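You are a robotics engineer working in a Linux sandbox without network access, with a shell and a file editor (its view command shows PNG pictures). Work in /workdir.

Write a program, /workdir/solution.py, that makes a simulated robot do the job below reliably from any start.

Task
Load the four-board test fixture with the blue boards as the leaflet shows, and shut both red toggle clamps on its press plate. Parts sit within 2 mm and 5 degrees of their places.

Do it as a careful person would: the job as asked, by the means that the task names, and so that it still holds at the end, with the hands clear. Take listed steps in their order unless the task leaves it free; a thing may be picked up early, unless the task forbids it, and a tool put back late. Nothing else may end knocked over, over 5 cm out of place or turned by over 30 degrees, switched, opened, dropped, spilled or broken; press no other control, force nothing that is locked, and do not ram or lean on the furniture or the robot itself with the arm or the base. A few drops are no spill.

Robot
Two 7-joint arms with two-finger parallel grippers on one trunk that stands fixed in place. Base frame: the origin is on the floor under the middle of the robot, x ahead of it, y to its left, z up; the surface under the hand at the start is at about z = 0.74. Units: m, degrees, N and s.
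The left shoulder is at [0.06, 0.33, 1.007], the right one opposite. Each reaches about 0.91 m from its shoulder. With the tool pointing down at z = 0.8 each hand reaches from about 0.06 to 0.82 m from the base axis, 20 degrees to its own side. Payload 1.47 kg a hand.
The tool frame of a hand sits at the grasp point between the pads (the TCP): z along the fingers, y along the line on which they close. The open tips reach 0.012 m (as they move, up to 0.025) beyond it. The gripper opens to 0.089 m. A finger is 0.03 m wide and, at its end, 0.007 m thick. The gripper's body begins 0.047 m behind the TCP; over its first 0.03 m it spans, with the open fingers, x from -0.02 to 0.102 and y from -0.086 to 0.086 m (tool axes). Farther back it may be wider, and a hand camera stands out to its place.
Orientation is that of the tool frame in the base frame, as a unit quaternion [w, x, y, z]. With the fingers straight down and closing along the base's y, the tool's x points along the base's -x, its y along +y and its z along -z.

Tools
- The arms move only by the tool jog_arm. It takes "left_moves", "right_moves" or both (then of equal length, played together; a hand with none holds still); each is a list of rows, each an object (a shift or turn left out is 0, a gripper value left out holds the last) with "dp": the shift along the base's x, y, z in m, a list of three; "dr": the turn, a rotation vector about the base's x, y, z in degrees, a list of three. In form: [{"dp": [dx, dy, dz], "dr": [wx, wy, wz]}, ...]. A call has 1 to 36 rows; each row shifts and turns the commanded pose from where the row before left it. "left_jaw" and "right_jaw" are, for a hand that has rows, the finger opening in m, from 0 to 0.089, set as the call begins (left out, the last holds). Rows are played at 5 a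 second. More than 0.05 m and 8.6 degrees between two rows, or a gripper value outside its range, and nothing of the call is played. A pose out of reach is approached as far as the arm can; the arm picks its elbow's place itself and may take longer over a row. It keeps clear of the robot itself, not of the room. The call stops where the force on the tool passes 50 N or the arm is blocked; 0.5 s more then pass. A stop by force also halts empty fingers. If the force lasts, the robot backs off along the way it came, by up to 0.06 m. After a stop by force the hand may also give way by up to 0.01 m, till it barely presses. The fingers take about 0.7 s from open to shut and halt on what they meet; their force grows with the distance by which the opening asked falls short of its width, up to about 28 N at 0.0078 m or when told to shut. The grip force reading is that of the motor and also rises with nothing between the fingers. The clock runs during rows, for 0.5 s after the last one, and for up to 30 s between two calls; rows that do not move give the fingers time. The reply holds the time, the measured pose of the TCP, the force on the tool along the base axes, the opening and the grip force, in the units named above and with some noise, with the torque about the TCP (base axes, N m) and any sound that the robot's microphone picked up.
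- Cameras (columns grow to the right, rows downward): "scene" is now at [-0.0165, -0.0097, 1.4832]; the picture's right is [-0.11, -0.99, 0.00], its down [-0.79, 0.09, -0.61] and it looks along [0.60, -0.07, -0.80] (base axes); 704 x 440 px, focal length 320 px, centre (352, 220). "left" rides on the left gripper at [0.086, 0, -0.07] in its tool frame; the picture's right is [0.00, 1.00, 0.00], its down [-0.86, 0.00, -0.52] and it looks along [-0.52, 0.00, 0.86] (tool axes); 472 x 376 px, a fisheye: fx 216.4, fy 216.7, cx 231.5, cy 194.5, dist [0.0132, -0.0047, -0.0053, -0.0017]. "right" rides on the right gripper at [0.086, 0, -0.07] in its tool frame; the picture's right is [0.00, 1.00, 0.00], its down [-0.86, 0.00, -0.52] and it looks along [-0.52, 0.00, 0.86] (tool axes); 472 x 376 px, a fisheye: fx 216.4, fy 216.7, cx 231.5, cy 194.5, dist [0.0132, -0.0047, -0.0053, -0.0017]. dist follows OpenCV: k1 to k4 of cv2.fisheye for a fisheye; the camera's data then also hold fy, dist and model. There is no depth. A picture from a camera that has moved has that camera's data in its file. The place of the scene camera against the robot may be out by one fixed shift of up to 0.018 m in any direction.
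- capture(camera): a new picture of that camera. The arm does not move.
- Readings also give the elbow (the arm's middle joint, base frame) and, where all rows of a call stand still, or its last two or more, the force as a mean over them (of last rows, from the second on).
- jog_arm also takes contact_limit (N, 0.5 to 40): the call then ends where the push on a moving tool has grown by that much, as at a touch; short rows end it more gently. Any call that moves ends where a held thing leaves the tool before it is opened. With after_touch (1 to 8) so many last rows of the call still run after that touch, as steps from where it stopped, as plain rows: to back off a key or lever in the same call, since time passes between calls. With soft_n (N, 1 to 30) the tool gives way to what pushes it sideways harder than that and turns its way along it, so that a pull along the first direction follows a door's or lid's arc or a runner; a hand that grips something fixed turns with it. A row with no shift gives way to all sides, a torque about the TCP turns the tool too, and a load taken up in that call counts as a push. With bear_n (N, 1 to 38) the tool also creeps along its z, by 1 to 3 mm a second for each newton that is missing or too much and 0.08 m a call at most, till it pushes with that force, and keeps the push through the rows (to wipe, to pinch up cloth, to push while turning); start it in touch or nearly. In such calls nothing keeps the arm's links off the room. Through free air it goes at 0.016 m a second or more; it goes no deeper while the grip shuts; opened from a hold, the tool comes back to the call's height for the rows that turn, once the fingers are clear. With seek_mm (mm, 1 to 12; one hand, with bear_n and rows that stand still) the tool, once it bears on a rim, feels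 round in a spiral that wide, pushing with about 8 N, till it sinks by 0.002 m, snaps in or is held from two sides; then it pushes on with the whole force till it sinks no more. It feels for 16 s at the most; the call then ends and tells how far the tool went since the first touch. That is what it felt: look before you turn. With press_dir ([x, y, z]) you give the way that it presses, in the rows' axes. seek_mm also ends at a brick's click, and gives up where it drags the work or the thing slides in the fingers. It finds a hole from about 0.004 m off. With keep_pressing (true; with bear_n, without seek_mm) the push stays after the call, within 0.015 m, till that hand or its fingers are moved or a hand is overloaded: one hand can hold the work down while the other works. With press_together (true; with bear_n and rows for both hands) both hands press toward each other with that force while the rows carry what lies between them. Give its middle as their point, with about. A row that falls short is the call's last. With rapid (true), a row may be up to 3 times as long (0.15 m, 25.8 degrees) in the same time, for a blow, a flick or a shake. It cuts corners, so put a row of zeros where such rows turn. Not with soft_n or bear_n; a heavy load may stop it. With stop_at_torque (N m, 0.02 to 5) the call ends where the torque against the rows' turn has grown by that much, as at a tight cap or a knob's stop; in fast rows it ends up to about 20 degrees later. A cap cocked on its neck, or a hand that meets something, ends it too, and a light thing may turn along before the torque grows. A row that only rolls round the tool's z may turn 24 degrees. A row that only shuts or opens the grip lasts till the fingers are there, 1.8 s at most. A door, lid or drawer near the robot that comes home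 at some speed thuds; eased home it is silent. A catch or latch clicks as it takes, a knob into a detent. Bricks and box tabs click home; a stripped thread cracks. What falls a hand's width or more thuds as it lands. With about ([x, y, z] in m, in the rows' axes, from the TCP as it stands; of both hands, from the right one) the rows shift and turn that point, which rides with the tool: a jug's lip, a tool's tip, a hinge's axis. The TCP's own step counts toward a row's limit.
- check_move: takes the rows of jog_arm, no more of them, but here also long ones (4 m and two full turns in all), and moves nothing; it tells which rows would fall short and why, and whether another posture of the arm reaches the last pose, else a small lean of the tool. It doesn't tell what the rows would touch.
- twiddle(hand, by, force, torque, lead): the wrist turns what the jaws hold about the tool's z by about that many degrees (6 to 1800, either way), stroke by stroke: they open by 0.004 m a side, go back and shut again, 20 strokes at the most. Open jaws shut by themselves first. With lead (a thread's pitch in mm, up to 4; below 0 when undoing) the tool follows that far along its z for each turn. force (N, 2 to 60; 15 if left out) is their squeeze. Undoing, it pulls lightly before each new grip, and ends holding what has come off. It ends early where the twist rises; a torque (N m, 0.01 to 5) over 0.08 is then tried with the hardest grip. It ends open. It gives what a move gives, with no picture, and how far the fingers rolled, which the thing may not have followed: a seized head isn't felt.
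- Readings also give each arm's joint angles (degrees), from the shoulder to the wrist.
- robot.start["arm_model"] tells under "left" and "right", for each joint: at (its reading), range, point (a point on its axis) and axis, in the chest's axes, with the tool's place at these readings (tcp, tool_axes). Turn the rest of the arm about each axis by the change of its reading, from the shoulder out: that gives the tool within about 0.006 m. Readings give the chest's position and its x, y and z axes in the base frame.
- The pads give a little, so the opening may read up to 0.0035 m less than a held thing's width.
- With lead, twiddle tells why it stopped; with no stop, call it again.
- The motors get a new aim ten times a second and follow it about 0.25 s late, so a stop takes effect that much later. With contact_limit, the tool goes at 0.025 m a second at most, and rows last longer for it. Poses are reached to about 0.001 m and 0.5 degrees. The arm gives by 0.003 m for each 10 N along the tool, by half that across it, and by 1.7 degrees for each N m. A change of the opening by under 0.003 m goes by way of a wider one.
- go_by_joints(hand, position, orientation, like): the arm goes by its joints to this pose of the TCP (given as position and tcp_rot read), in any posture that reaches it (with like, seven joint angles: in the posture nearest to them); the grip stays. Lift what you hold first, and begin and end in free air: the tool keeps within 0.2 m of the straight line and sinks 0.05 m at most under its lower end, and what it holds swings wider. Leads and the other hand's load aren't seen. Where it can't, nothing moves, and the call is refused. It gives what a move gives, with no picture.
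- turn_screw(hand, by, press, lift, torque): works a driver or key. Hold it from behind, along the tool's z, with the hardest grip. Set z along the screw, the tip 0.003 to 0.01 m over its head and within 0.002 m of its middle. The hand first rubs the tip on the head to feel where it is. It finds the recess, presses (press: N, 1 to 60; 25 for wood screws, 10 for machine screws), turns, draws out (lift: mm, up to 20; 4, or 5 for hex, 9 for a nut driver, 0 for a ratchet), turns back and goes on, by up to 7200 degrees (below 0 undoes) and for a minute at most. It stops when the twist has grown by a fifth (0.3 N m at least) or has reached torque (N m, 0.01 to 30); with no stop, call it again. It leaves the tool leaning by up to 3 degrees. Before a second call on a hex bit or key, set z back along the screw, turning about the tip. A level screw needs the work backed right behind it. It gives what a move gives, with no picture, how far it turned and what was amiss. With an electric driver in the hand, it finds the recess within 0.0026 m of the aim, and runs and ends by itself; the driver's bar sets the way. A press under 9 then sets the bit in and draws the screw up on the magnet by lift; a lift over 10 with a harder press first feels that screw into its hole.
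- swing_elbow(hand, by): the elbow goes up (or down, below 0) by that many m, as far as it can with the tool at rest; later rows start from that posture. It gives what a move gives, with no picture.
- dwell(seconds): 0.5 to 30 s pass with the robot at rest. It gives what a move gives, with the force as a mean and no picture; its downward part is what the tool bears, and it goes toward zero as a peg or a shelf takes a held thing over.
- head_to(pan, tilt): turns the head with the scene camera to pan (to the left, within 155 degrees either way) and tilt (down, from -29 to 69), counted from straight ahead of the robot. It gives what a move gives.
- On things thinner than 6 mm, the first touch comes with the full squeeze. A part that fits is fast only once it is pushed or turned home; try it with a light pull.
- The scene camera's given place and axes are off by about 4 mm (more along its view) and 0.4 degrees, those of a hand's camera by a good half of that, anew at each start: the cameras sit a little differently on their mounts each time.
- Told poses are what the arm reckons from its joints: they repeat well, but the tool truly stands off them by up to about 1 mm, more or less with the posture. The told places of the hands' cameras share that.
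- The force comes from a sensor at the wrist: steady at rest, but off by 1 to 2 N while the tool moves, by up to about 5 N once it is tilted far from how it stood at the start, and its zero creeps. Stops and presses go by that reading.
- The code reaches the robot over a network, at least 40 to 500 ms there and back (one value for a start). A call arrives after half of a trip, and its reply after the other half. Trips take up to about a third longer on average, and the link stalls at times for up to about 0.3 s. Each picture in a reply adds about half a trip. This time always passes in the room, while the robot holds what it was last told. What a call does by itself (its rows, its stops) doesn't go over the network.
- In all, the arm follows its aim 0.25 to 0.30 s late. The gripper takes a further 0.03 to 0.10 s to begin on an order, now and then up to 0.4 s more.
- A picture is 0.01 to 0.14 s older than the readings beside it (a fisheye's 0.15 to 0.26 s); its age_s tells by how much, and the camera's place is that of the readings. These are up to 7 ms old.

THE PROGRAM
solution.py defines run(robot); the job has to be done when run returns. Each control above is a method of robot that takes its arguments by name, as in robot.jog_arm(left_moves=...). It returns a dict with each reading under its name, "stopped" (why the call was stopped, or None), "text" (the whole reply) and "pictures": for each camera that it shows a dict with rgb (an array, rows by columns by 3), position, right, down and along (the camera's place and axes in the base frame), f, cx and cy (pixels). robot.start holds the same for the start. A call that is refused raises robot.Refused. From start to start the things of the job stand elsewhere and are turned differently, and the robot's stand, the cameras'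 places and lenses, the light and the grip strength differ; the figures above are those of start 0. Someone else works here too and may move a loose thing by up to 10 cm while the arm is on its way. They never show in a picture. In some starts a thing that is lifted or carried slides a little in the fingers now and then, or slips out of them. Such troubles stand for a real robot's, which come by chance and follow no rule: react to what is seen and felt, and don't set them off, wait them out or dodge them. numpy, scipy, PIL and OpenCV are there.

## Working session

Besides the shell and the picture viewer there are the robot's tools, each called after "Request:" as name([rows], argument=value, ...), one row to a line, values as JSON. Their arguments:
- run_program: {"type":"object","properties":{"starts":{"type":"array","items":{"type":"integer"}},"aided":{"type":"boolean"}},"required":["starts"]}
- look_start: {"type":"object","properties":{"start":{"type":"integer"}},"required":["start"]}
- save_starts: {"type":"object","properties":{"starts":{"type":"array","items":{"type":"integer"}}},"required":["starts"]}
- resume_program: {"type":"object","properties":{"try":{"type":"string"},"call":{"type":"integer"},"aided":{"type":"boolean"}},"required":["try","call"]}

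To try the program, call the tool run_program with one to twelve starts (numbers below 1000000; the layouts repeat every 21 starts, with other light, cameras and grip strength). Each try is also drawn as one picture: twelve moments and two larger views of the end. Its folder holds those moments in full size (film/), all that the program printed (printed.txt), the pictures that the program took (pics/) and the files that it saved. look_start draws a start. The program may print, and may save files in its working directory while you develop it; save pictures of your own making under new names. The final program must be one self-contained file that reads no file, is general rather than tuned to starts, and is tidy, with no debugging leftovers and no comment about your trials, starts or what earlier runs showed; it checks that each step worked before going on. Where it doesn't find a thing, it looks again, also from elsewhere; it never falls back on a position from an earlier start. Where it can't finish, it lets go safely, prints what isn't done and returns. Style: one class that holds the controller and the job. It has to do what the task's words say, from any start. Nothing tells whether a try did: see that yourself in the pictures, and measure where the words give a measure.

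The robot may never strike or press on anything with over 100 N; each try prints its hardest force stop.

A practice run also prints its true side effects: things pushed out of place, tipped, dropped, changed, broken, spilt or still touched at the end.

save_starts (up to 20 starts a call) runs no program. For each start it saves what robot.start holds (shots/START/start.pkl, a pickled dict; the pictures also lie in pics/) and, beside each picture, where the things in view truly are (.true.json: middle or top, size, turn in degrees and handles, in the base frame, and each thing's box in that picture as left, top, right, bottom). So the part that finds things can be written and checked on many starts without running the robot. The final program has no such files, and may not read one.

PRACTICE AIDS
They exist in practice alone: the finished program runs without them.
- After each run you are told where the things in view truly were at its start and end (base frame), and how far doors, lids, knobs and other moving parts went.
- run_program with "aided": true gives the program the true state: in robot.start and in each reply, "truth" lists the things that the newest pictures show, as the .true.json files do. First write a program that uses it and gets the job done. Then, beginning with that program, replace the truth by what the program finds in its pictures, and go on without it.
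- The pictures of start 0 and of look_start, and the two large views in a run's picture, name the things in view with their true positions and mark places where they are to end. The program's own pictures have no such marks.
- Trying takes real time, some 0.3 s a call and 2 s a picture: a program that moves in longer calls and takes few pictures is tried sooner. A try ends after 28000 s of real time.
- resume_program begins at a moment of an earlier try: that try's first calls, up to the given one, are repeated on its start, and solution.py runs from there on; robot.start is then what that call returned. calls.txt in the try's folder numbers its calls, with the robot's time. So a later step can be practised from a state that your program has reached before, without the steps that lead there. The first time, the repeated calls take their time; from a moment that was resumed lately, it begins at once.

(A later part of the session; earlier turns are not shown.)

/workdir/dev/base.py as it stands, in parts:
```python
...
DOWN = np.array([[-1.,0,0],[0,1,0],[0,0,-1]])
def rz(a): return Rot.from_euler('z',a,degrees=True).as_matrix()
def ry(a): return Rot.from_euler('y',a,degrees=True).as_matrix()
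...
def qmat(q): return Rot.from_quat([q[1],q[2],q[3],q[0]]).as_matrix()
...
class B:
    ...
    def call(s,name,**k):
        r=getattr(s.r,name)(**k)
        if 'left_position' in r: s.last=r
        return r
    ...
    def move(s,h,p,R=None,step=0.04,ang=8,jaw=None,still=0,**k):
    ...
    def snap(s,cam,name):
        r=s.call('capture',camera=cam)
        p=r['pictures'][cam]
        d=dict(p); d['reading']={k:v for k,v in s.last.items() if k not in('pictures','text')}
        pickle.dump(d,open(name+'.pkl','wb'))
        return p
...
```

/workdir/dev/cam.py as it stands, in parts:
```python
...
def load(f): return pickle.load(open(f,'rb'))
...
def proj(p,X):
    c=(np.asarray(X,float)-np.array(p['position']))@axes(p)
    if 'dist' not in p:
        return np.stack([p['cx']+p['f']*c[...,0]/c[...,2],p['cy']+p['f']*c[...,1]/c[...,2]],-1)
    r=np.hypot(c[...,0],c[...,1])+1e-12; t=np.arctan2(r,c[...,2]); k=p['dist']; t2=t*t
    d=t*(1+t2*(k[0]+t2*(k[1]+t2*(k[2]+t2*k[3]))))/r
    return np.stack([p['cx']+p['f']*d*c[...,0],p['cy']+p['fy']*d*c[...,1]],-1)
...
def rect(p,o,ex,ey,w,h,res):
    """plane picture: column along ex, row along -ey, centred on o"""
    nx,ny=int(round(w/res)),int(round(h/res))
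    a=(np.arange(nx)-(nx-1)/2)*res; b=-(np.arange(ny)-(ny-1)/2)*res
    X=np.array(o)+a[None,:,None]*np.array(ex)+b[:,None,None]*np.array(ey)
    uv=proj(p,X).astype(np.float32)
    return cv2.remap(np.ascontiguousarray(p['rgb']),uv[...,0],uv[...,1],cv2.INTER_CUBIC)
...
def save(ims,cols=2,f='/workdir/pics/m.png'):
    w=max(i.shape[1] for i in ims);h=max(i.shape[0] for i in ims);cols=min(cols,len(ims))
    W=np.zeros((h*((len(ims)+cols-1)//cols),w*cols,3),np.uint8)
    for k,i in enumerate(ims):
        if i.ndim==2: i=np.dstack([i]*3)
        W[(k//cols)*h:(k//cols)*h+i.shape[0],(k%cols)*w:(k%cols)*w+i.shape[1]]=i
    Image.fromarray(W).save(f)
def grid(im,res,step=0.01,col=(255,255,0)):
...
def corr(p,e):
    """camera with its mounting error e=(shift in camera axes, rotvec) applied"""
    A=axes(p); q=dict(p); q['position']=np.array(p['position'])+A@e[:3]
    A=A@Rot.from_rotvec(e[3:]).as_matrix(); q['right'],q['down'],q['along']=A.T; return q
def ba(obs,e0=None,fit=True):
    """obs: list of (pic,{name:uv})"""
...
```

View /workdir/pics/m.png

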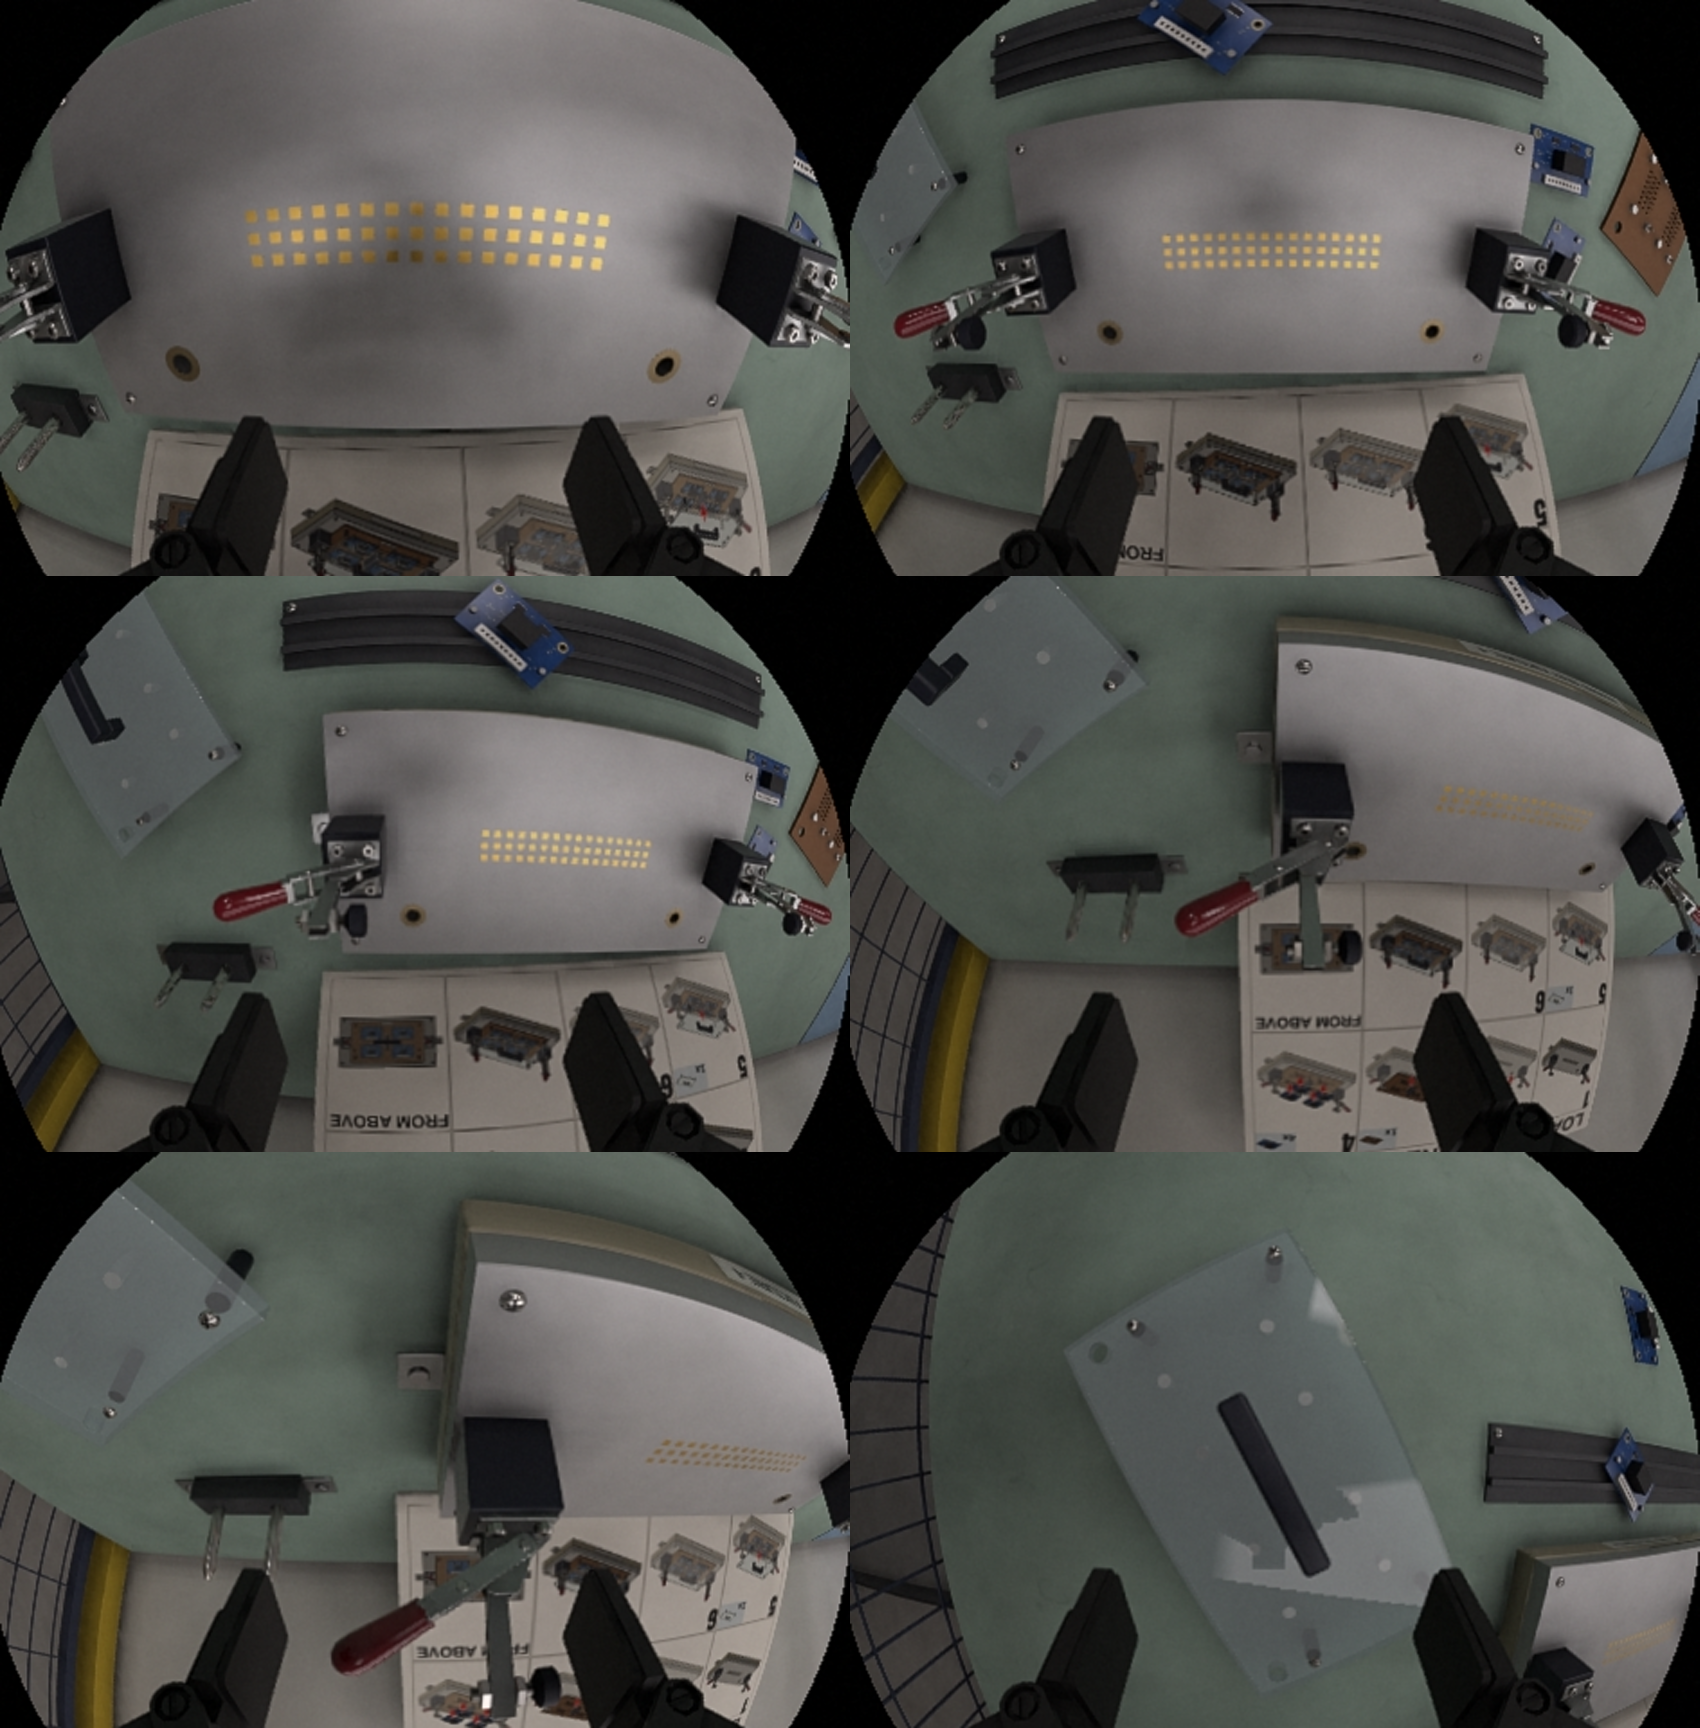

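```bash
cd /workdir; cat > dev/e3.py <<'EOF'
def run(robot):
    b=B(robot)
    b.move('left',[0.35,0.42,1.05],rz(60)@DOWN)
    b.call('head_to',pan=-22,tilt=38)
    R0=rz(-22)@ry(38)@DOWN
    P=[0.32,-0.145,1.17]
    b.move('right',P,R0,still=2)
    for w in [0.089,0.045,0.012]:
        b.move('right',P,R0,jaw=w,still=5); b.snap('scene',f'gA{int(w*1000)}')
    b.move('right',P,R0@rz(90),still=2); b.snap('scene','gB12')
    b.move('right',P,R0@rz(90),jaw=0.089,still=5); b.snap('scene','gB89')
    b.move('right',P,R0@rz(179),still=2);
    for w in [0.089,0.045,0.024,0.012]:
        b.move('right',P,R0@rz(179),jaw=w,still=5); b.snap('scene',f'gC{int(w*1000)}')
    b.move('right',[0.33,-0.1,0.95],rz(-150)@DOWN)
    b.move('right',[0.25,-0.2,0.80],rz(-179)@DOWN)
    for w in [0.0,0.012,0.024,0.045,0.089]:
        b.move('right',[0.25,-0.2,0.80],rz(-179)@DOWN,jaw=w,still=5); b.snap('right',f'own{int(w*1000)}')
    # board
    b.move('right',[0.33,-0.006,0.80],rz(-179)@ry(20)@DOWN,still=3); b.snap('right','board7')
    b.move('right',[0.358,-0.006,0.86],rz(-179)@DOWN,still=3); b.snap('right','board8')
    b.move('right',[0.358,-0.006,0.78],rz(-82)@DOWN,still=3); b.snap('right','board9')
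    b.move('right',[0.40,0.02,0.79],rz(-82)@DOWN,still=3); b.snap('right','board10')
    b.move('right',[0.45,-0.2,0.90],rz(-82)@DOWN)
    # plate
    b.move('right',[0.502,-0.337,0.87],rz(-62)@DOWN,still=3); b.snap('right','plate5')
    b.move('right',[0.502,-0.337,0.83],rz(-62)@ry(-20)@DOWN,still=3); b.snap('right','plate6')
    b.move('right',[0.502,-0.337,0.87],rz(-152)@DOWN,still=3); b.snap('right','plate7')
    b.move('right',[0.502,-0.337,0.87],rz(-242)@ry(20)@DOWN,still=3); b.snap('right','plate8')
    b.move('right',[0.502,-0.337,0.83],rz(-242)@DOWN,still=3); b.snap('right','plate9')
    b.move('right',[0.6,-0.32,0.93],rz(-180)@DOWN)
    # holder
    b.move('right',[0.73,-0.30,0.85],ry(-30)@rz(180)@DOWN,still=3); b.snap('right','post1')
    b.move('right',[0.72,-0.30,0.85],ry(-10)@rz(180)@DOWN,still=3); b.snap('right','post2')
    b.move('right',[0.74,-0.31,0.86],ry(-20)@rz(-90)@DOWN,still=3); b.snap('right','post3')
    b.move('right',[0.65,-0.3,1.0],ry(-10)@rz(-90)@DOWN)
    b.move('right',[0.638,0.0,0.98],ry(-15)@rz(-90)@DOWN,still=3); b.snap('right','fix3')
    b.move('right',[0.61,0.0,0.95],ry(-25)@rz(-179)@DOWN,still=3); b.snap('right','fix4')
    b.move('right',[0.61,0.0,0.85],ry(-25)@rz(-179)@DOWN,still=3); b.snap('right','fix5')
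    b.move('right',[0.55,-0.1,1.02],rz(-179)@DOWN)
    b.move('right',[0.35,-0.3,1.05],rz(-150)@DOWN)
    b.move('left',[0.525,0.39,0.90],rz(68)@ry(15)@DOWN,still=3); b.snap('left','nest7')
    b.move('left',[0.525,0.39,0.83],rz(68)@ry(-25)@DOWN,still=3); b.snap('left','nest8')
    b.move('left',[0.525,0.39,0.85],rz(158)@DOWN,still=3); b.snap('left','nest9')
    b.move('left',[0.525,0.39,0.83],rz(248)@DOWN,still=3); b.snap('left','nest10')
    b.move('left',[0.48,0.40,0.85],rz(248)@ry(20)@DOWN,still=3); b.snap('left','nest11')
EOF
cat dev/base.py dev/e3.py > solution.py
```

```text
(no output)
```

Request:
run_program(starts=[1])

```text
start 1: the program ran to its end; ended at 133 s after 79 calls; force stops 0; side effects: none; picture: runs/006_start1/film.png
truly, at the start (base frame, m): guide post middle [0.758, -0.275, 0.78], turned 90.0 degrees; guide post middle [0.758, -0.325, 0.78], turned 90.0 degrees; probe nest middle [0.525, 0.39, 0.752], turned 158.0 degrees; timer board middle [0.564, 0.221, 0.749], turned -91.0 degrees; timer board middle [0.358, -0.006, 0.749], turned 8.0 degrees; timer board middle [0.649, 0.233, 0.749], turned -17.0 degrees; timer board middle [0.496, -0.04, 0.758], turned -130.0 degrees; press plate middle [0.502, -0.337, 0.772], turned -152.0 degrees; first clamp bar middle [0.638, 0.138, 0.871], turned to 88.0 degrees (shut 0.0, open 88.0); first toggle clamp middle [0.638, 0.178, 0.854], turned to 58.0 degrees (shut 0.0, open 58.0); second clamp bar middle [0.638, -0.138, 0.871], turned to 88.0 degrees (shut 0.0, open 88.0); second toggle clamp middle [0.638, -0.177, 0.854], turned to 58.0 degrees (shut 0.0, open 58.0)
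truly, at the end (base frame, m): guide post middle [0.758, -0.275, 0.78], turned 90.0 degrees; guide post middle [0.758, -0.325, 0.78], turned 90.0 degrees; probe nest middle [0.525, 0.39, 0.752], turned 158.0 degrees; timer board middle [0.564, 0.221, 0.749], turned -91.0 degrees; timer board middle [0.358, -0.006, 0.749], turned 8.0 degrees; timer board middle [0.649, 0.233, 0.749], turned -17.0 degrees; timer board middle [0.496, -0.04, 0.758], turned -130.0 degrees; press plate middle [0.502, -0.337, 0.772], turned -152.0 degrees; first toggle clamp middle [0.638, 0.178, 0.854], turned to 58.0 degrees (shut 0.0, open 58.0); first clamp bar middle [0.638, 0.138, 0.871], turned to 88.0 degrees (shut 0.0, open 88.0); second toggle clamp middle [0.638, -0.177, 0.854], turned to 58.0 degrees (shut 0.0, open 58.0); second clamp bar middle [0.638, -0.138, 0.871], turned to 88.0 degrees (shut 0.0, open 88.0)
truly, parts that move: first clamp bar turns from 0 (shut) to 88 (open) degrees: 88 at the start, 88 to 88 on the way, 88 at the end; first toggle clamp turns from 0 (shut) to 58 (open) degrees: 58 at the start, 58 to 58 on the way, 58 at the end; second clamp bar turns from 0 (shut) to 88 (open) degrees: 88 at the start, 88 to 88 on the way, 88 at the end; second toggle clamp turns from 0 (shut) to 58 (open) degrees: 58 at the start, 58 to 58 on the way, 58 at the end

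right t 62.3 at [ 0.3581 -0.0058  0.7801] err [0.1 0.2 0.1] 0.36 F [-0.3, 0.0, 0.5] w 0.0887 stop None []
right t 64.7 at [0.4005 0.0193 0.7903] err [ 0.5 -0.7  0.3] 0.16 F [0.2, 0.0, 0.0] w 0.0887 stop None []
right t 67.5 at [ 0.4494 -0.199   0.9006] err [-0.6  1.   0.6] 0.16 F [-0.4, -0.3, 0.1] w 0.0887 stop None []
right t 69.8 at [ 0.5018 -0.3375  0.8696] err [-0.2 -0.5 -0.4] 0.26 F [-0.3, -0.1, 0.2] w 0.0887 stop None []
right t 72.3 at [ 0.5023 -0.3371  0.8298] err [ 0.3 -0.1 -0.2] 0.12 F [-0.1, -0.1, 0.1] w 0.0887 stop None []
right t 76.8 at [ 0.5025 -0.3372  0.8707] err [ 0.5 -0.2  0.7] 0.21 F [0.0, 0.0, 0.1] w 0.0887 stop None []
right t 81.1 at [ 0.5026 -0.3364  0.8698] err [ 0.6  0.6 -0.2] 0.28 F [-0.2, 0.1, 0.1] w 0.0887 stop None []
right t 83.7 at [ 0.502  -0.3376  0.8297] err [ 0.  -0.6 -0.3] 0.29 F [-0.1, 0.1, 0.3] w 0.0887 stop None []
right t 86.8 at [ 0.599  -0.3199  0.9302] err [-1.   0.1  0.2] 0.38 F [-0.2, 0.0, 0.0] w 0.0887 stop None []
right t 89.0 at [ 0.7301 -0.2992  0.8498] err [ 0.1  0.8 -0.2] 0.46 F [0.0, 0.5, 0.7] w 0.0887 stop None []
right t 91.6 at [ 0.7206 -0.3003  0.8498] err [ 0.6 -0.3 -0.2] 0.17 F [0.0, 0.2, 0.3] w 0.0887 stop None []
right t 96.0 at [ 0.7395 -0.3101  0.8595] err [-0.5 -0.1 -0.5] 0.22 F [-0.2, 0.4, 0.4] w 0.0887 stop None []
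right t 98.6 at [ 0.6502 -0.3007  1.0002] err [ 0.2 -0.7  0.2] 0.32 F [0.0, 0.3, 0.5] w 0.0887 stop None []
right t 101.8 at [6.378e-01 9.000e-04 9.799e-01] err [-0.2  0.9 -0.1] 0.38 F [-0.1, 0.1, 0.2] w 0.0887 stop None []
right t 106.3 at [ 6.099e-01 -3.000e-04  9.501e-01] err [-0.1 -0.3  0.1] 0.14 F [-0.1, 0.4, 0.2] w 0.0887 stop None []
right t 108.8 at [ 6.101e-01 -4.000e-04  8.494e-01] err [ 0.1 -0.4 -0.6] 0.3 F [-0.2, 0.3, 0.5] w 0.0887 stop None []
right t 111.3 at [ 0.5494 -0.0999  1.0196] err [-0.6  0.1 -0.4] 0.26 F [0.2, -0.3, -0.1] w 0.0887 stop None []
right t 114.7 at [ 0.352  -0.2997  1.0503] err [2.  0.3 0.3] 0.27 F [0.1, -0.1, -0.1] w 0.0887 stop None []
left t 117.4 at [0.525  0.39   0.9004] err [0.  0.  0.4] 0.27 F [0.3, 0.1, 0.0] w 0.0887 stop None []
left t 120.5 at [0.5242 0.3904 0.8296] err [-0.8  0.4 -0.4] 0.32 F [-0.1, -0.2, 0.3] w 0.0887 stop None []
left t 125.0 at [0.5263 0.3903 0.8506] err [1.3 0.3 0.6] 0.42 F [0.0, 0.2, 0.1] w 0.0887 stop None []
left t 129.4 at [0.5254 0.39   0.83  ] err [0.4 0.  0. ] 0.4 F [0.1, 0.2, -0.1] w 0.0887 stop None []
left t 132.0 at [0.4795 0.3998 0.8501] err [-0.5 -0.2  0.1] 0.49 F [0.1, 0.0, 0.2] w 0.0887 stop None []
```

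```bash
cd /workdir; python3 - <<'EOF'
import sys; sys.path.insert(0,'dev')
from cam import *
from base import qmat
R='runs/006_start1/'
ims=[]
for n in ['gA89','gA45','gA12','gC24','gB12','gB89']:
    p=load(R+n+'.pkl'); r=p['reading']; P=np.array(r['right_position']); M=qmat(r['right_tcp_rot'])
    ex=M[:,1] if n[1]!='B' else M[:,0]
    print(n,r['right_grip_width'],np.round(M.T@(np.array(p['position'])-P),3))
    im=rect(p,P-0.1*M[:,2],ex,-M[:,2],0.28,0.28,0.0005)
    im=(255*(im/255.)**0.6).astype(np.uint8)
    ims.append(grid(im,0.0005,0.02))
save(ims,3)
EOF
```

```text
gA89 0.0887 [ 0.479 -0.027 -0.055]
gA45 0.0452 [ 0.479 -0.022 -0.053]
gA12 0.012 [ 0.479 -0.022 -0.053]
gC24 0.0235 [-0.479  0.014 -0.054]
gB12 0.012 [-0.025 -0.479 -0.053]
gB89 0.0887 [-0.022 -0.479 -0.053]
```

View /workdir/pics/m.png

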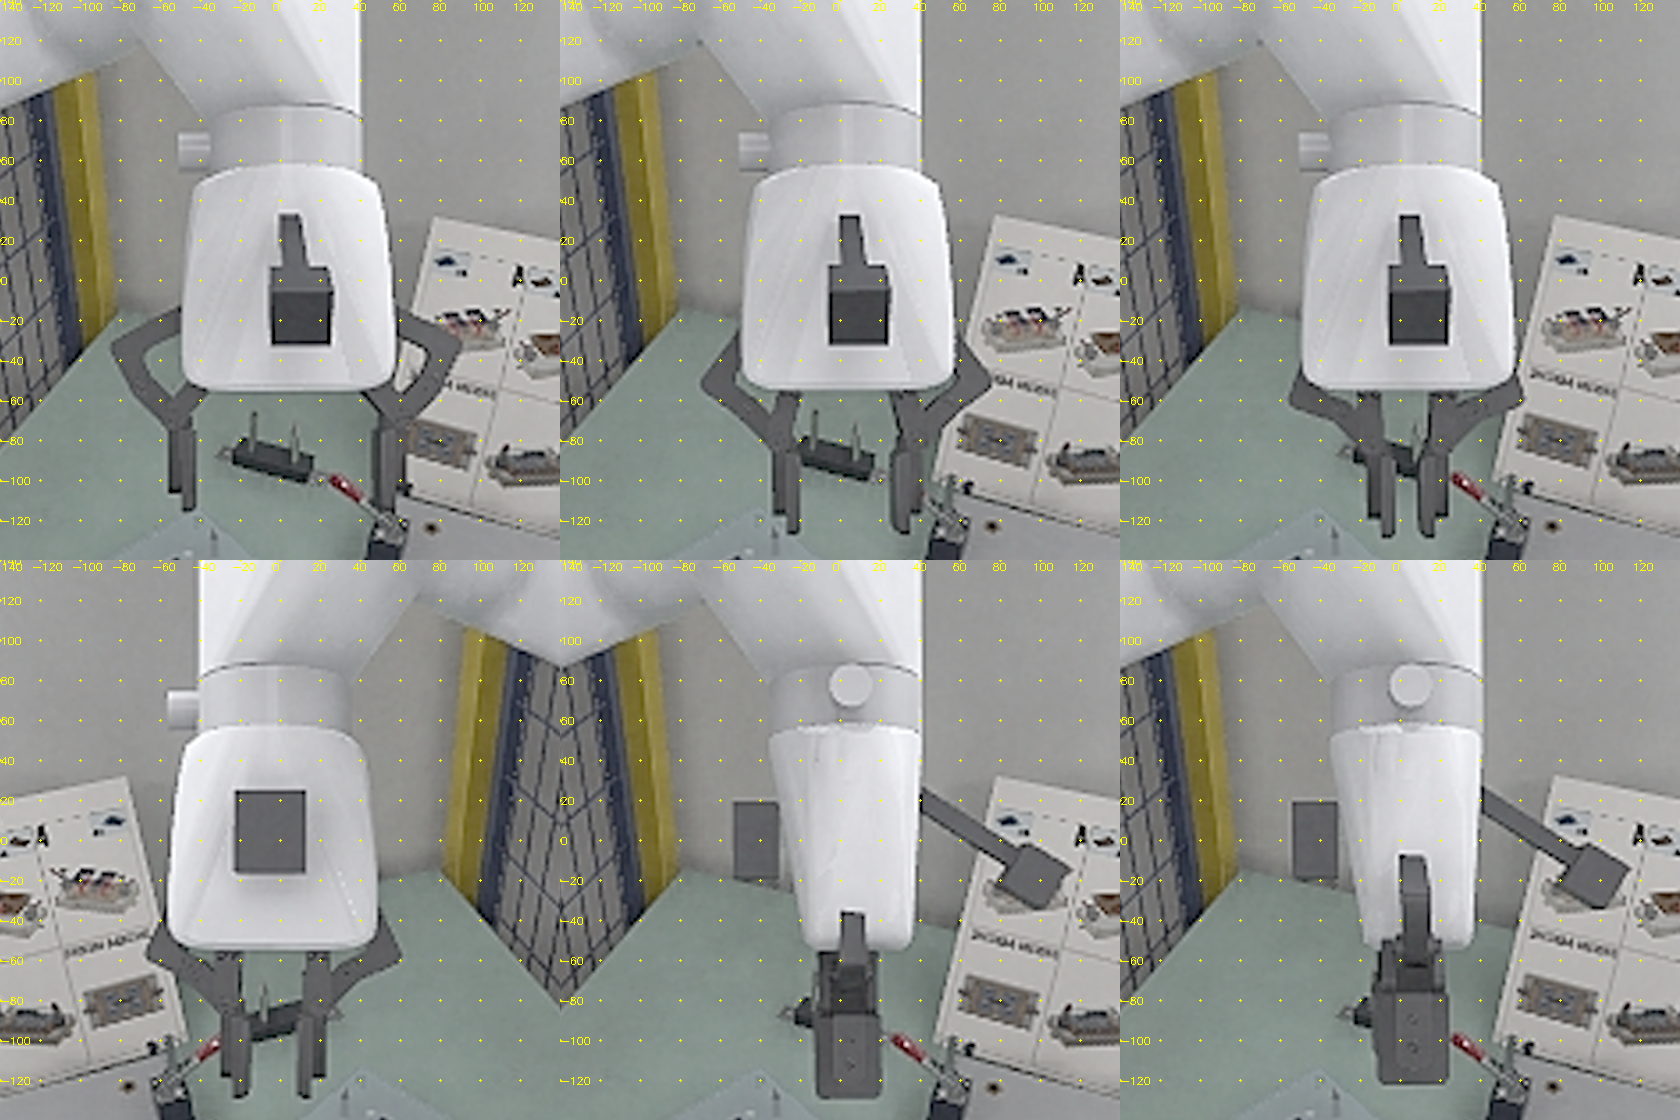

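```bash
cd /workdir; python3 - <<'EOF'
import sys; sys.path.insert(0,'dev')
from cam import *
R='runs/006_start1/'
ims=[]
for n in ['own12','own24','own45','plate5','plate6','plate7','plate8','plate9','post1','post2','post3','fix5']:
    p=load(R+n+'.pkl')
    im=(255*(p['rgb']/255.)**0.7).astype(np.uint8)
    ims.append(cv2.resize(im,None,fx=1.25,fy=1.25,interpolation=cv2.INTER_CUBIC))
save(ims,3)
EOF
```

```text
(no output)
```

View /workdir/pics/m.png

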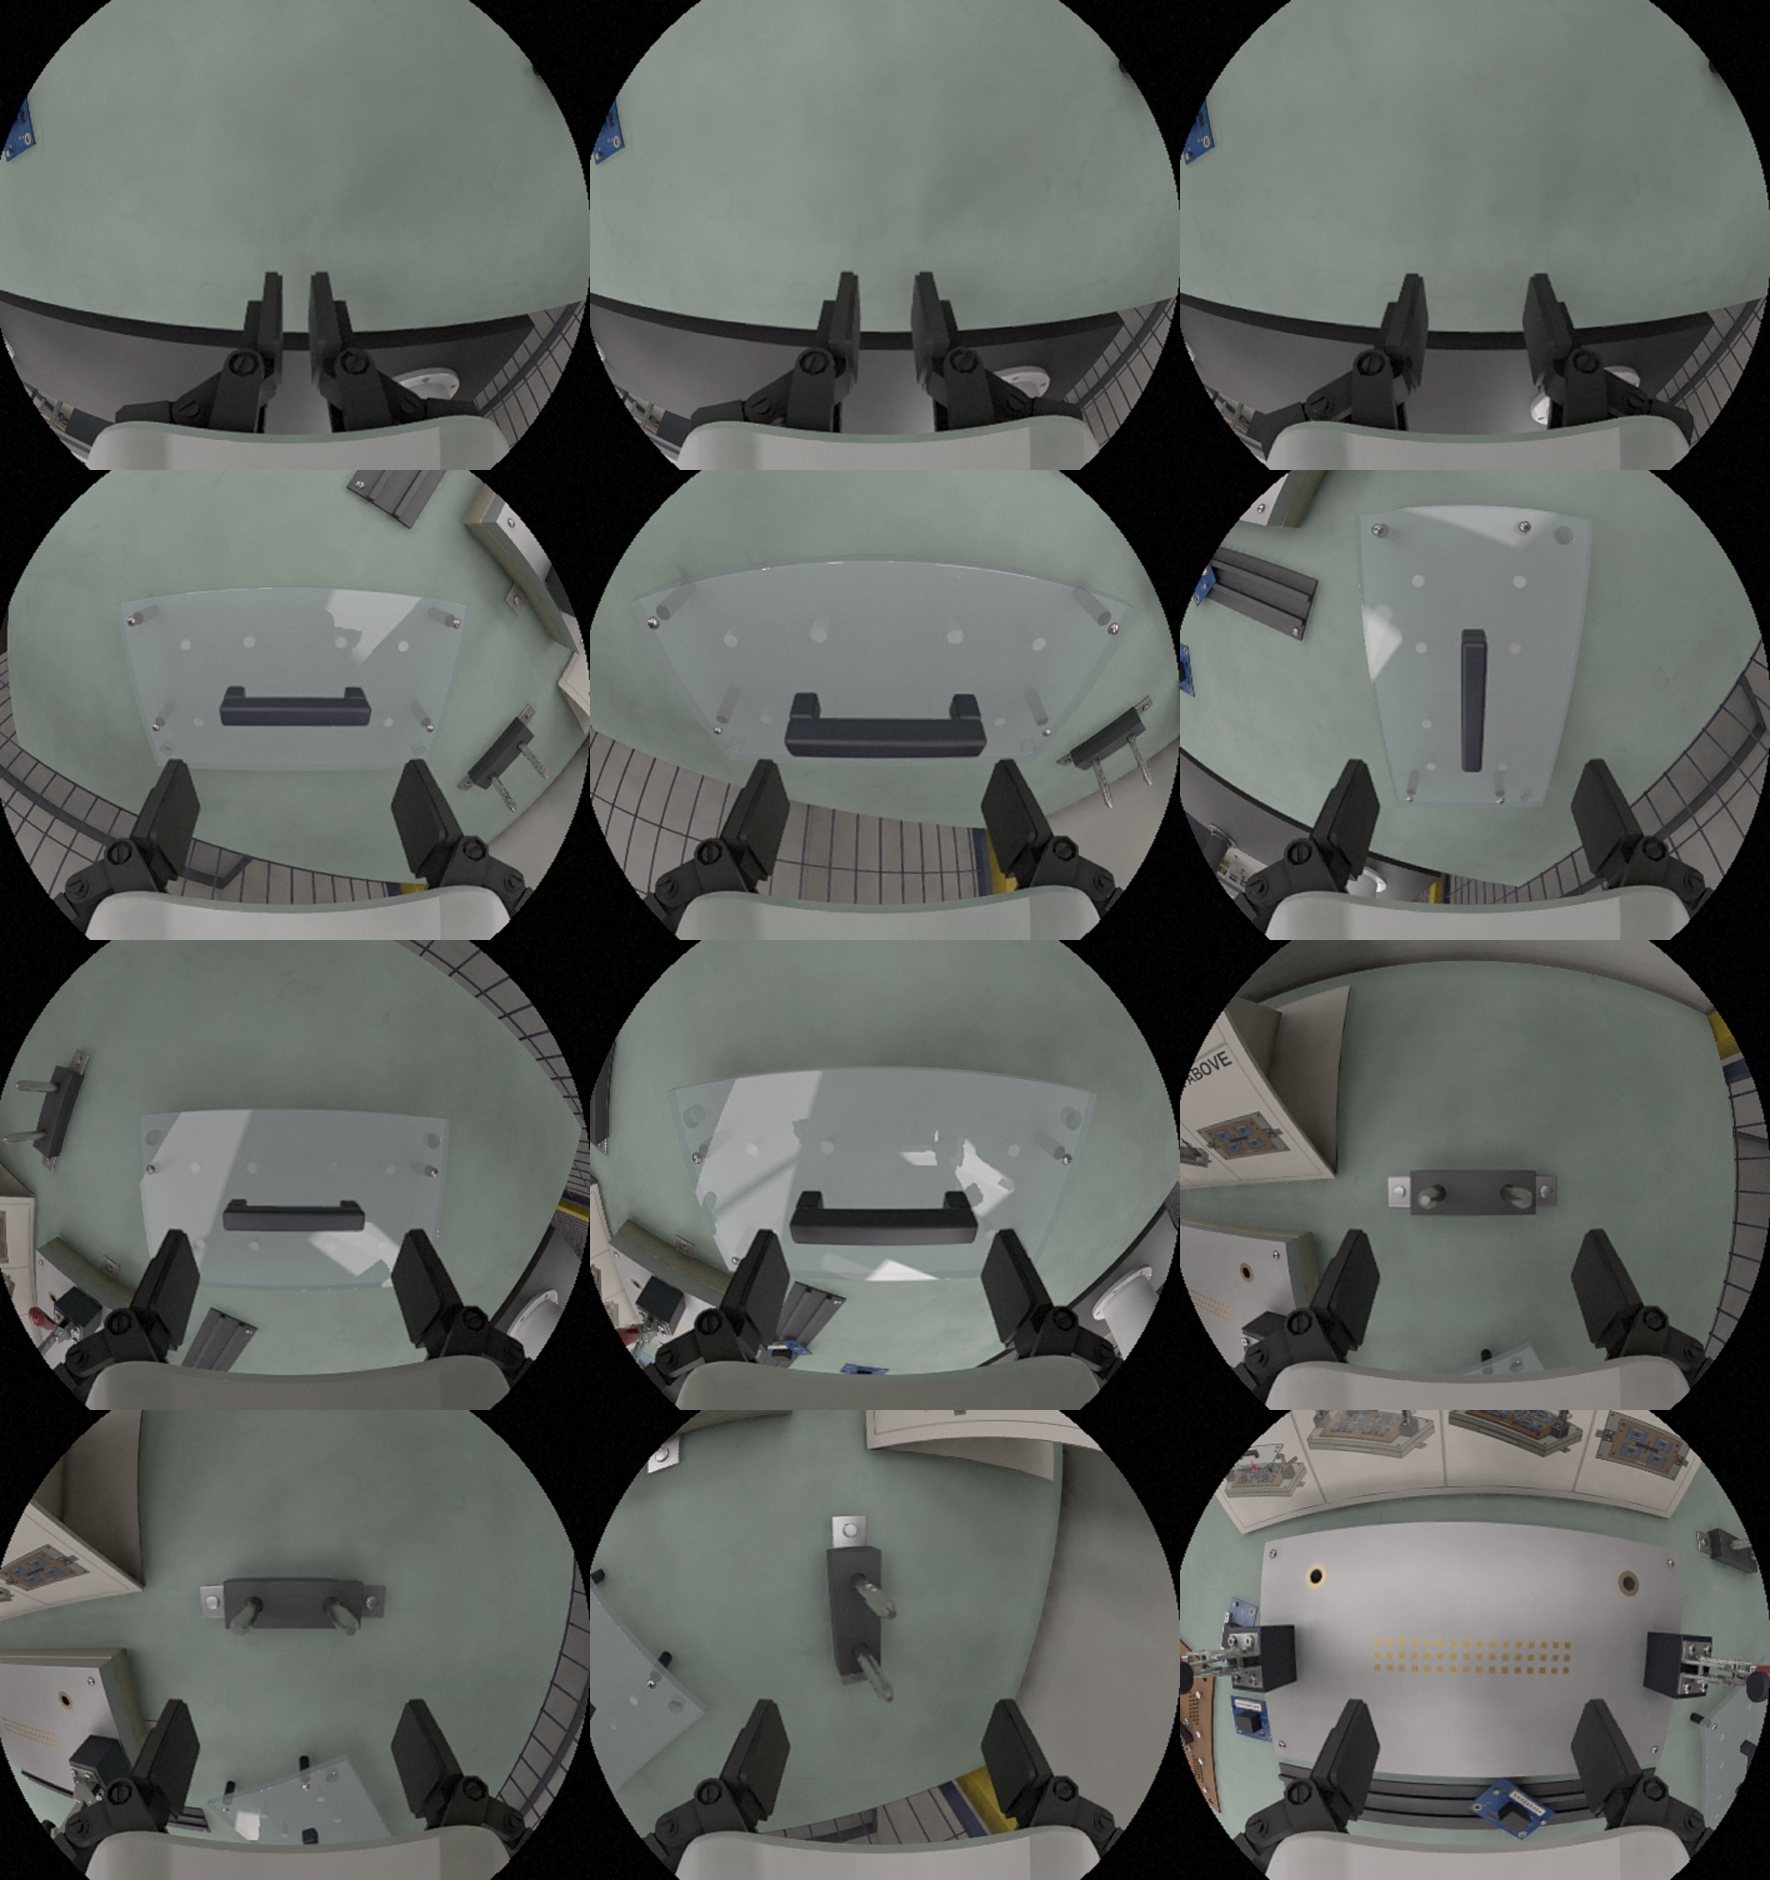

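```bash
cd /workdir; cat > dev/m1.py <<'EOF'
import sys; sys.path.insert(0,'dev')
from cam import *
from scipy import ndimage as ndi
e=np.load('dev/e_s1_right.npy')
obs=[]
for n in ['005_start1/fix0','005_start1/fix1','005_start1/fix2','005_start1/clamp0','006_start1/fix3','006_start1/fix4','006_start1/fix5']:
    p=load('runs/'+n+'.pkl'); q=corr(p,e); res=0.00025
    im=rect(q,[0.638,0,0.772],[1,0,0],[0,1,0],0.05,0.15,res).astype(float)
    c=np.log(im[...,0]+im[...,1]+10)-np.log(2*im[...,2]+10); c=ndi.gaussian_filter(c,2)
    c-=np.median(c); t=np.percentile(c,90)*0.6
    lab,k=ndi.label(c>t); cs=np.array(ndi.center_of_mass(np.maximum(c-t,0),lab,range(1,k+1))); a=ndi.sum(c>t,lab,range(1,k+1))
    cs=cs[a>40]; print(n,len(cs))
    if len(cs)!=48: continue
    X=np.c_[0.638+(cs[:,1]-(im.shape[1]-1)/2)*res,-(cs[:,0]-(im.shape[0]-1)/2)*res,np.full(48,.772)]
    X=X[np.argsort(X[:,1])].reshape(16,3,3); X=np.array([r[np.argsort(r[:,0])] for r in X])
    obs.append((p,{f'p{i:02d}{j}':proj(q,X[i,j]) for i in (0,3,6,9,12,15) for j in (0,2)}))
def add(n,po,sc,d): obs.append((load('runs/'+n+'.pkl'),{k:(np.array(u)-po+.5)/sc-.5 for k,u in d.items()}))
add('006_start1/plate5',(0,470),1.25,dict(Pc0=(121,603),Pc1=(468,605),Ps0=(131,621),Ps1=(457,623),Ps2=(156,728),Ps3=(431,728),Ph0=(167,750),Ph1=(419,749),Pg0=(220,709),Pg1=(371,709),Pg2=(370,725),Pg3=(221,725),Pd0=(186,645),Pd1=(249,642),Pd2=(341,643),Pd3=(403,646),T0=(513,809),T1=(547,777)))
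add('006_start1/plate6',(590,470),1.25,dict(Pc0=(632,599),Pc1=(1133,604),Ps0=(653,623),Ps1=(1115,629),Ps2=(718,731),Ps3=(1046,732),Pg0=(785,741),Pg1=(987,741),Pg2=(985,756),Pg3=(787,756),Pd0=(731,640),Pd1=(818,634),Pd2=(955,637),Pd3=(1038,645),T0=(1109,807),T1=(1149,784)))
add('006_start1/plate7',(1180,470),1.25,dict(Pc1=(1357,516),Pc2=(1593,518),Ps1=(1378,529),Ps3=(1525,526),Ps0=(1409,798),Ps2=(1500,800),Ph1=(1564,535),Ph0=(1526,797),Pg1=(1461,643),Pg2=(1487,643),Pg3=(1481,771),Pg0=(1462,771),Pd3=(1418,581),Pd2=(1421,648),Pd1=(1427,723),Pd0=(1431,767)))
add('006_start1/plate9',(590,940),1.25,dict(Pc2=(669,1090),Ps3=(696,1158),Ps2=(1068,1159),Ph1=(693,1114),Ph0=(1071,1117),Ps1=(735,1261)))
add('006_start1/plate8',(0,940),1.25,dict(Pc2=(139,1115),Ps3=(150,1169),Ps2=(433,1171),Ph1=(153,1137),Ph0=(433,1139),T0=(16,1085),T1=(4,1139)))
add('006_start1/post1',(1180,940),1.25,dict(H0=(1411,1171),H1=(1535,1171),H2=(1536,1214),H3=(1410,1214),B1=(1399,1192),B0=(1546,1192),T1=(1426,1200),T0=(1525,1201),b1=(1246,1273),S0=(1276,1255)))
add('006_start1/post2',(0,1410),1.25,dict(H0=(224,1580),H1=(365,1580),H2=(363,1628),H3=(224,1627),B1=(212,1602),B0=(374,1602),T1=(238,1628),T0=(354,1629),b1=(65,1700),S0=(93,1681)))
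add('006_start1/post3',(590,1410),1.25,dict(H0=(881,1551),H1=(880,1670),H2=(838,1672),H3=(827,1551),B1=(851,1530),T1=(894,1614),T0=(890,1698)))
add('006_start1/fix5',(1180,1410),1.25,dict(b0=(1316,1576),b1=(1628,1583),S0=(1671,1563),S1=(1273,1554),S2=(1282,1745),S3=(1654,1749),C0=(1681,1554),C1=(1265,1545)))
add('005_start1/fix0',(0,0),1.8,dict(b1=(183,363),b0=(664,366),S0=(130,398),S1=(713,400),C0=(128,411),C1=(716,413),K0=(110,210),K1=(130,297),K2=(737,216),K3=(717,302),K4=(12,241),K5=(74,346),K6=(778,347)))
add('005_start1/fix1',(850,0),1.8,dict(b1=(1110,332),b0=(1432,331),S0=(1063,359),S1=(1477,358),S2=(1520,149),S3=(1020,149),C0=(1058,371),C1=(1485,370),C2=(1533,132),C3=(1006,134),K0=(1065,230),K1=(1075,284),K2=(1477,229),K3=(1467,282),K4=(1034,254),K5=(1046,314),K6=(1500,313),R0=(895,328),R1=(1645,325),G0=(970,332),G1=(1574,331)))
add('005_start1/fix2',(0,576),1.8,dict(b1=(413,916),b0=(675,917),S1=(702,940),S2=(749,777),S3=(341,731),C1=(706,948),C2=(755,765),C3=(323,715),K0=(384,816),K1=(384,871),K2=(714,840),K3=(704,877),R0=(215,912),R1=(831,917),G0=(356,921),G1=(793,923),L0=(323,972),L1=(726,953)))
add('005_start1/clamp0',(850,576),1.8,dict(b1=(1355,850),b0=(1586,869),S3=(1304,666),C3=(1279,642),K0=(1345,764),R0=(1177,925),G0=(1351,947),A0=(1314,968),T0=(1071,940),T1=(1127,942),L1=(1612,884)))
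add('005_start1/clamp1',(0,1152),1.8,dict(S3=(512,1301),C3=(475,1262),K0=(548,1419),K4=(557,1512),R0=(334,1666),G0=(548,1691),A0=(506,1717),T0=(207,1579),T1=(270,1579),L0=(395,1495),b0=(782,1499)))
e,X=ba(obs,e); np.save('dev/e_s1_right2.npy',e)
c=np.mean([X[k] for k in X if k[0]=='p'],0); print(c)
for k in X:
    if k[0]!='P': print(k,np.round((X[k]-[c[0],c[1],.74])*1e3,1),end='; ')
c=(X['Pg0']+X['Pg1']+X['Pg2']+X['Pg3'])/4; ex=X['Ps1']-X['Ps0']; a=np.arctan2(ex[1],ex[0]); M=Rot.from_euler('z',a).as_matrix(); print('\n',c,np.degrees(a))
for k in X:
    if k[0]=='P': print(k,np.round(M.T@(X[k]-[c[0],c[1],.74])*1e3,1),end='; ')
EOF
python3 dev/m1.py
```

```text
005_start1/fix0 48
005_start1/fix1 48
005_start1/fix2 22
005_start1/clamp0 24
006_start1/fix3 43
006_start1/fix4 47
006_start1/fix5 48
rms 0.9517136521705926 e [-3.32 -1.41  5.52] [-0.26  0.18 -0.11]
[ 6.38668951e-01 -9.76431378e-05  7.79110932e-01]
A0 [  -0.9 -143.2  145.5]; B0 [ 119.8 -357.9    2.6]; B1 [ 120.2 -243.1    4.6]; C0 [  81.7 -155.6   42.2]; C1 [ 81.1 156.4  42.1]; C2 [-86.4 162.   33.9]; C3 [ -83.5 -159.    40.2]; G0 [  -1.7 -128.5  137.5]; G1 [  0.2 132.7 134.3]; H0 [ 136.2 -256.    17.7]; H1 [ 136.1 -346.    17.8]; H2 [ 103.6 -347.5   10.9]; H3 [ 103.5 -253.5   12.7]; K0 [ -19.1 -123.4   41.2]; K1 [  19.1 -125.5   39.2]; K2 [-19.1 124.7  39.8]; K3 [ 16.8 125.2  39.6]; K4 [ -19.3 -125.9   78.9]; K5 [  21.4 -128.1   76.2]; K6 [ 18.5 128.2  79.1]; L0 [ 132.7 -188.6    3.2]; L1 [117.5 237.1   2.6]; R0 [  -0.7 -200.6  127.5]; R1 [ -1.5 202.4 127.3]; S0 [  73.1 -148.9   40.9]; S1 [ 72.2 147.3  41.7]; S2 [-73.4 148.3  40.9]; S3 [ -72.8 -148.2   41.4]; T0 [ 120.3 -325.2   74.4]; T1 [ 120.9 -275.    74.7]; b0 [ 51.8 106.1  40.5]; b1 [  52.  -105.8   40.4]; p000 [ -8.  -60.8  38.8]; p002 [  8.3 -60.8  38.8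]; p030 [ -8.1 -36.3  39.2]; p032 [  8.1 -36.3  39.3]; p060 [ -8.1 -12.   39. ]; p062 [  8.1 -12.1  39.2]; p090 [-8.  12.2 38.9]; p092 [ 8.1 12.2 39. ]; p120 [-8.1 36.3 39.5]; p122 [ 8.  36.3 39.4]; p150 [-8.2 60.6 39.3]; p152 [ 8.  60.7 39.1]; 
 [ 0.50263494 -0.33667414  0.80271408] 27.636572758901924
Pc0 [-114.5   70.5   34.2]; Pc1 [118.8  69.9  29.4]; Pc2 [119.3 -70.3  30.9]; Pd0 [-73.7  33.6  25.7]; Pd1 [-30.2  33.5  25. ]; Pd2 [29.6 33.7 26.2]; Pd3 [73.3 33.6 26.1]; Pg0 [-43.7   6.   62.8]; Pg1 [43.7  6.4 62.5]; Pg2 [45.1 -5.9 63. ]; Pg3 [-45.1  -6.4  62.6]; Ph0 [-106.4  -53.2   31.1]; Ph1 [106.  -53.1  29.4]; Ps0 [-107.4   55.8   34.8]; Ps1 [107.8  55.8  34.6]; Ps2 [-107.9  -28.7   34.9]; Ps3 [107.7 -28.3  34.4]; 
```

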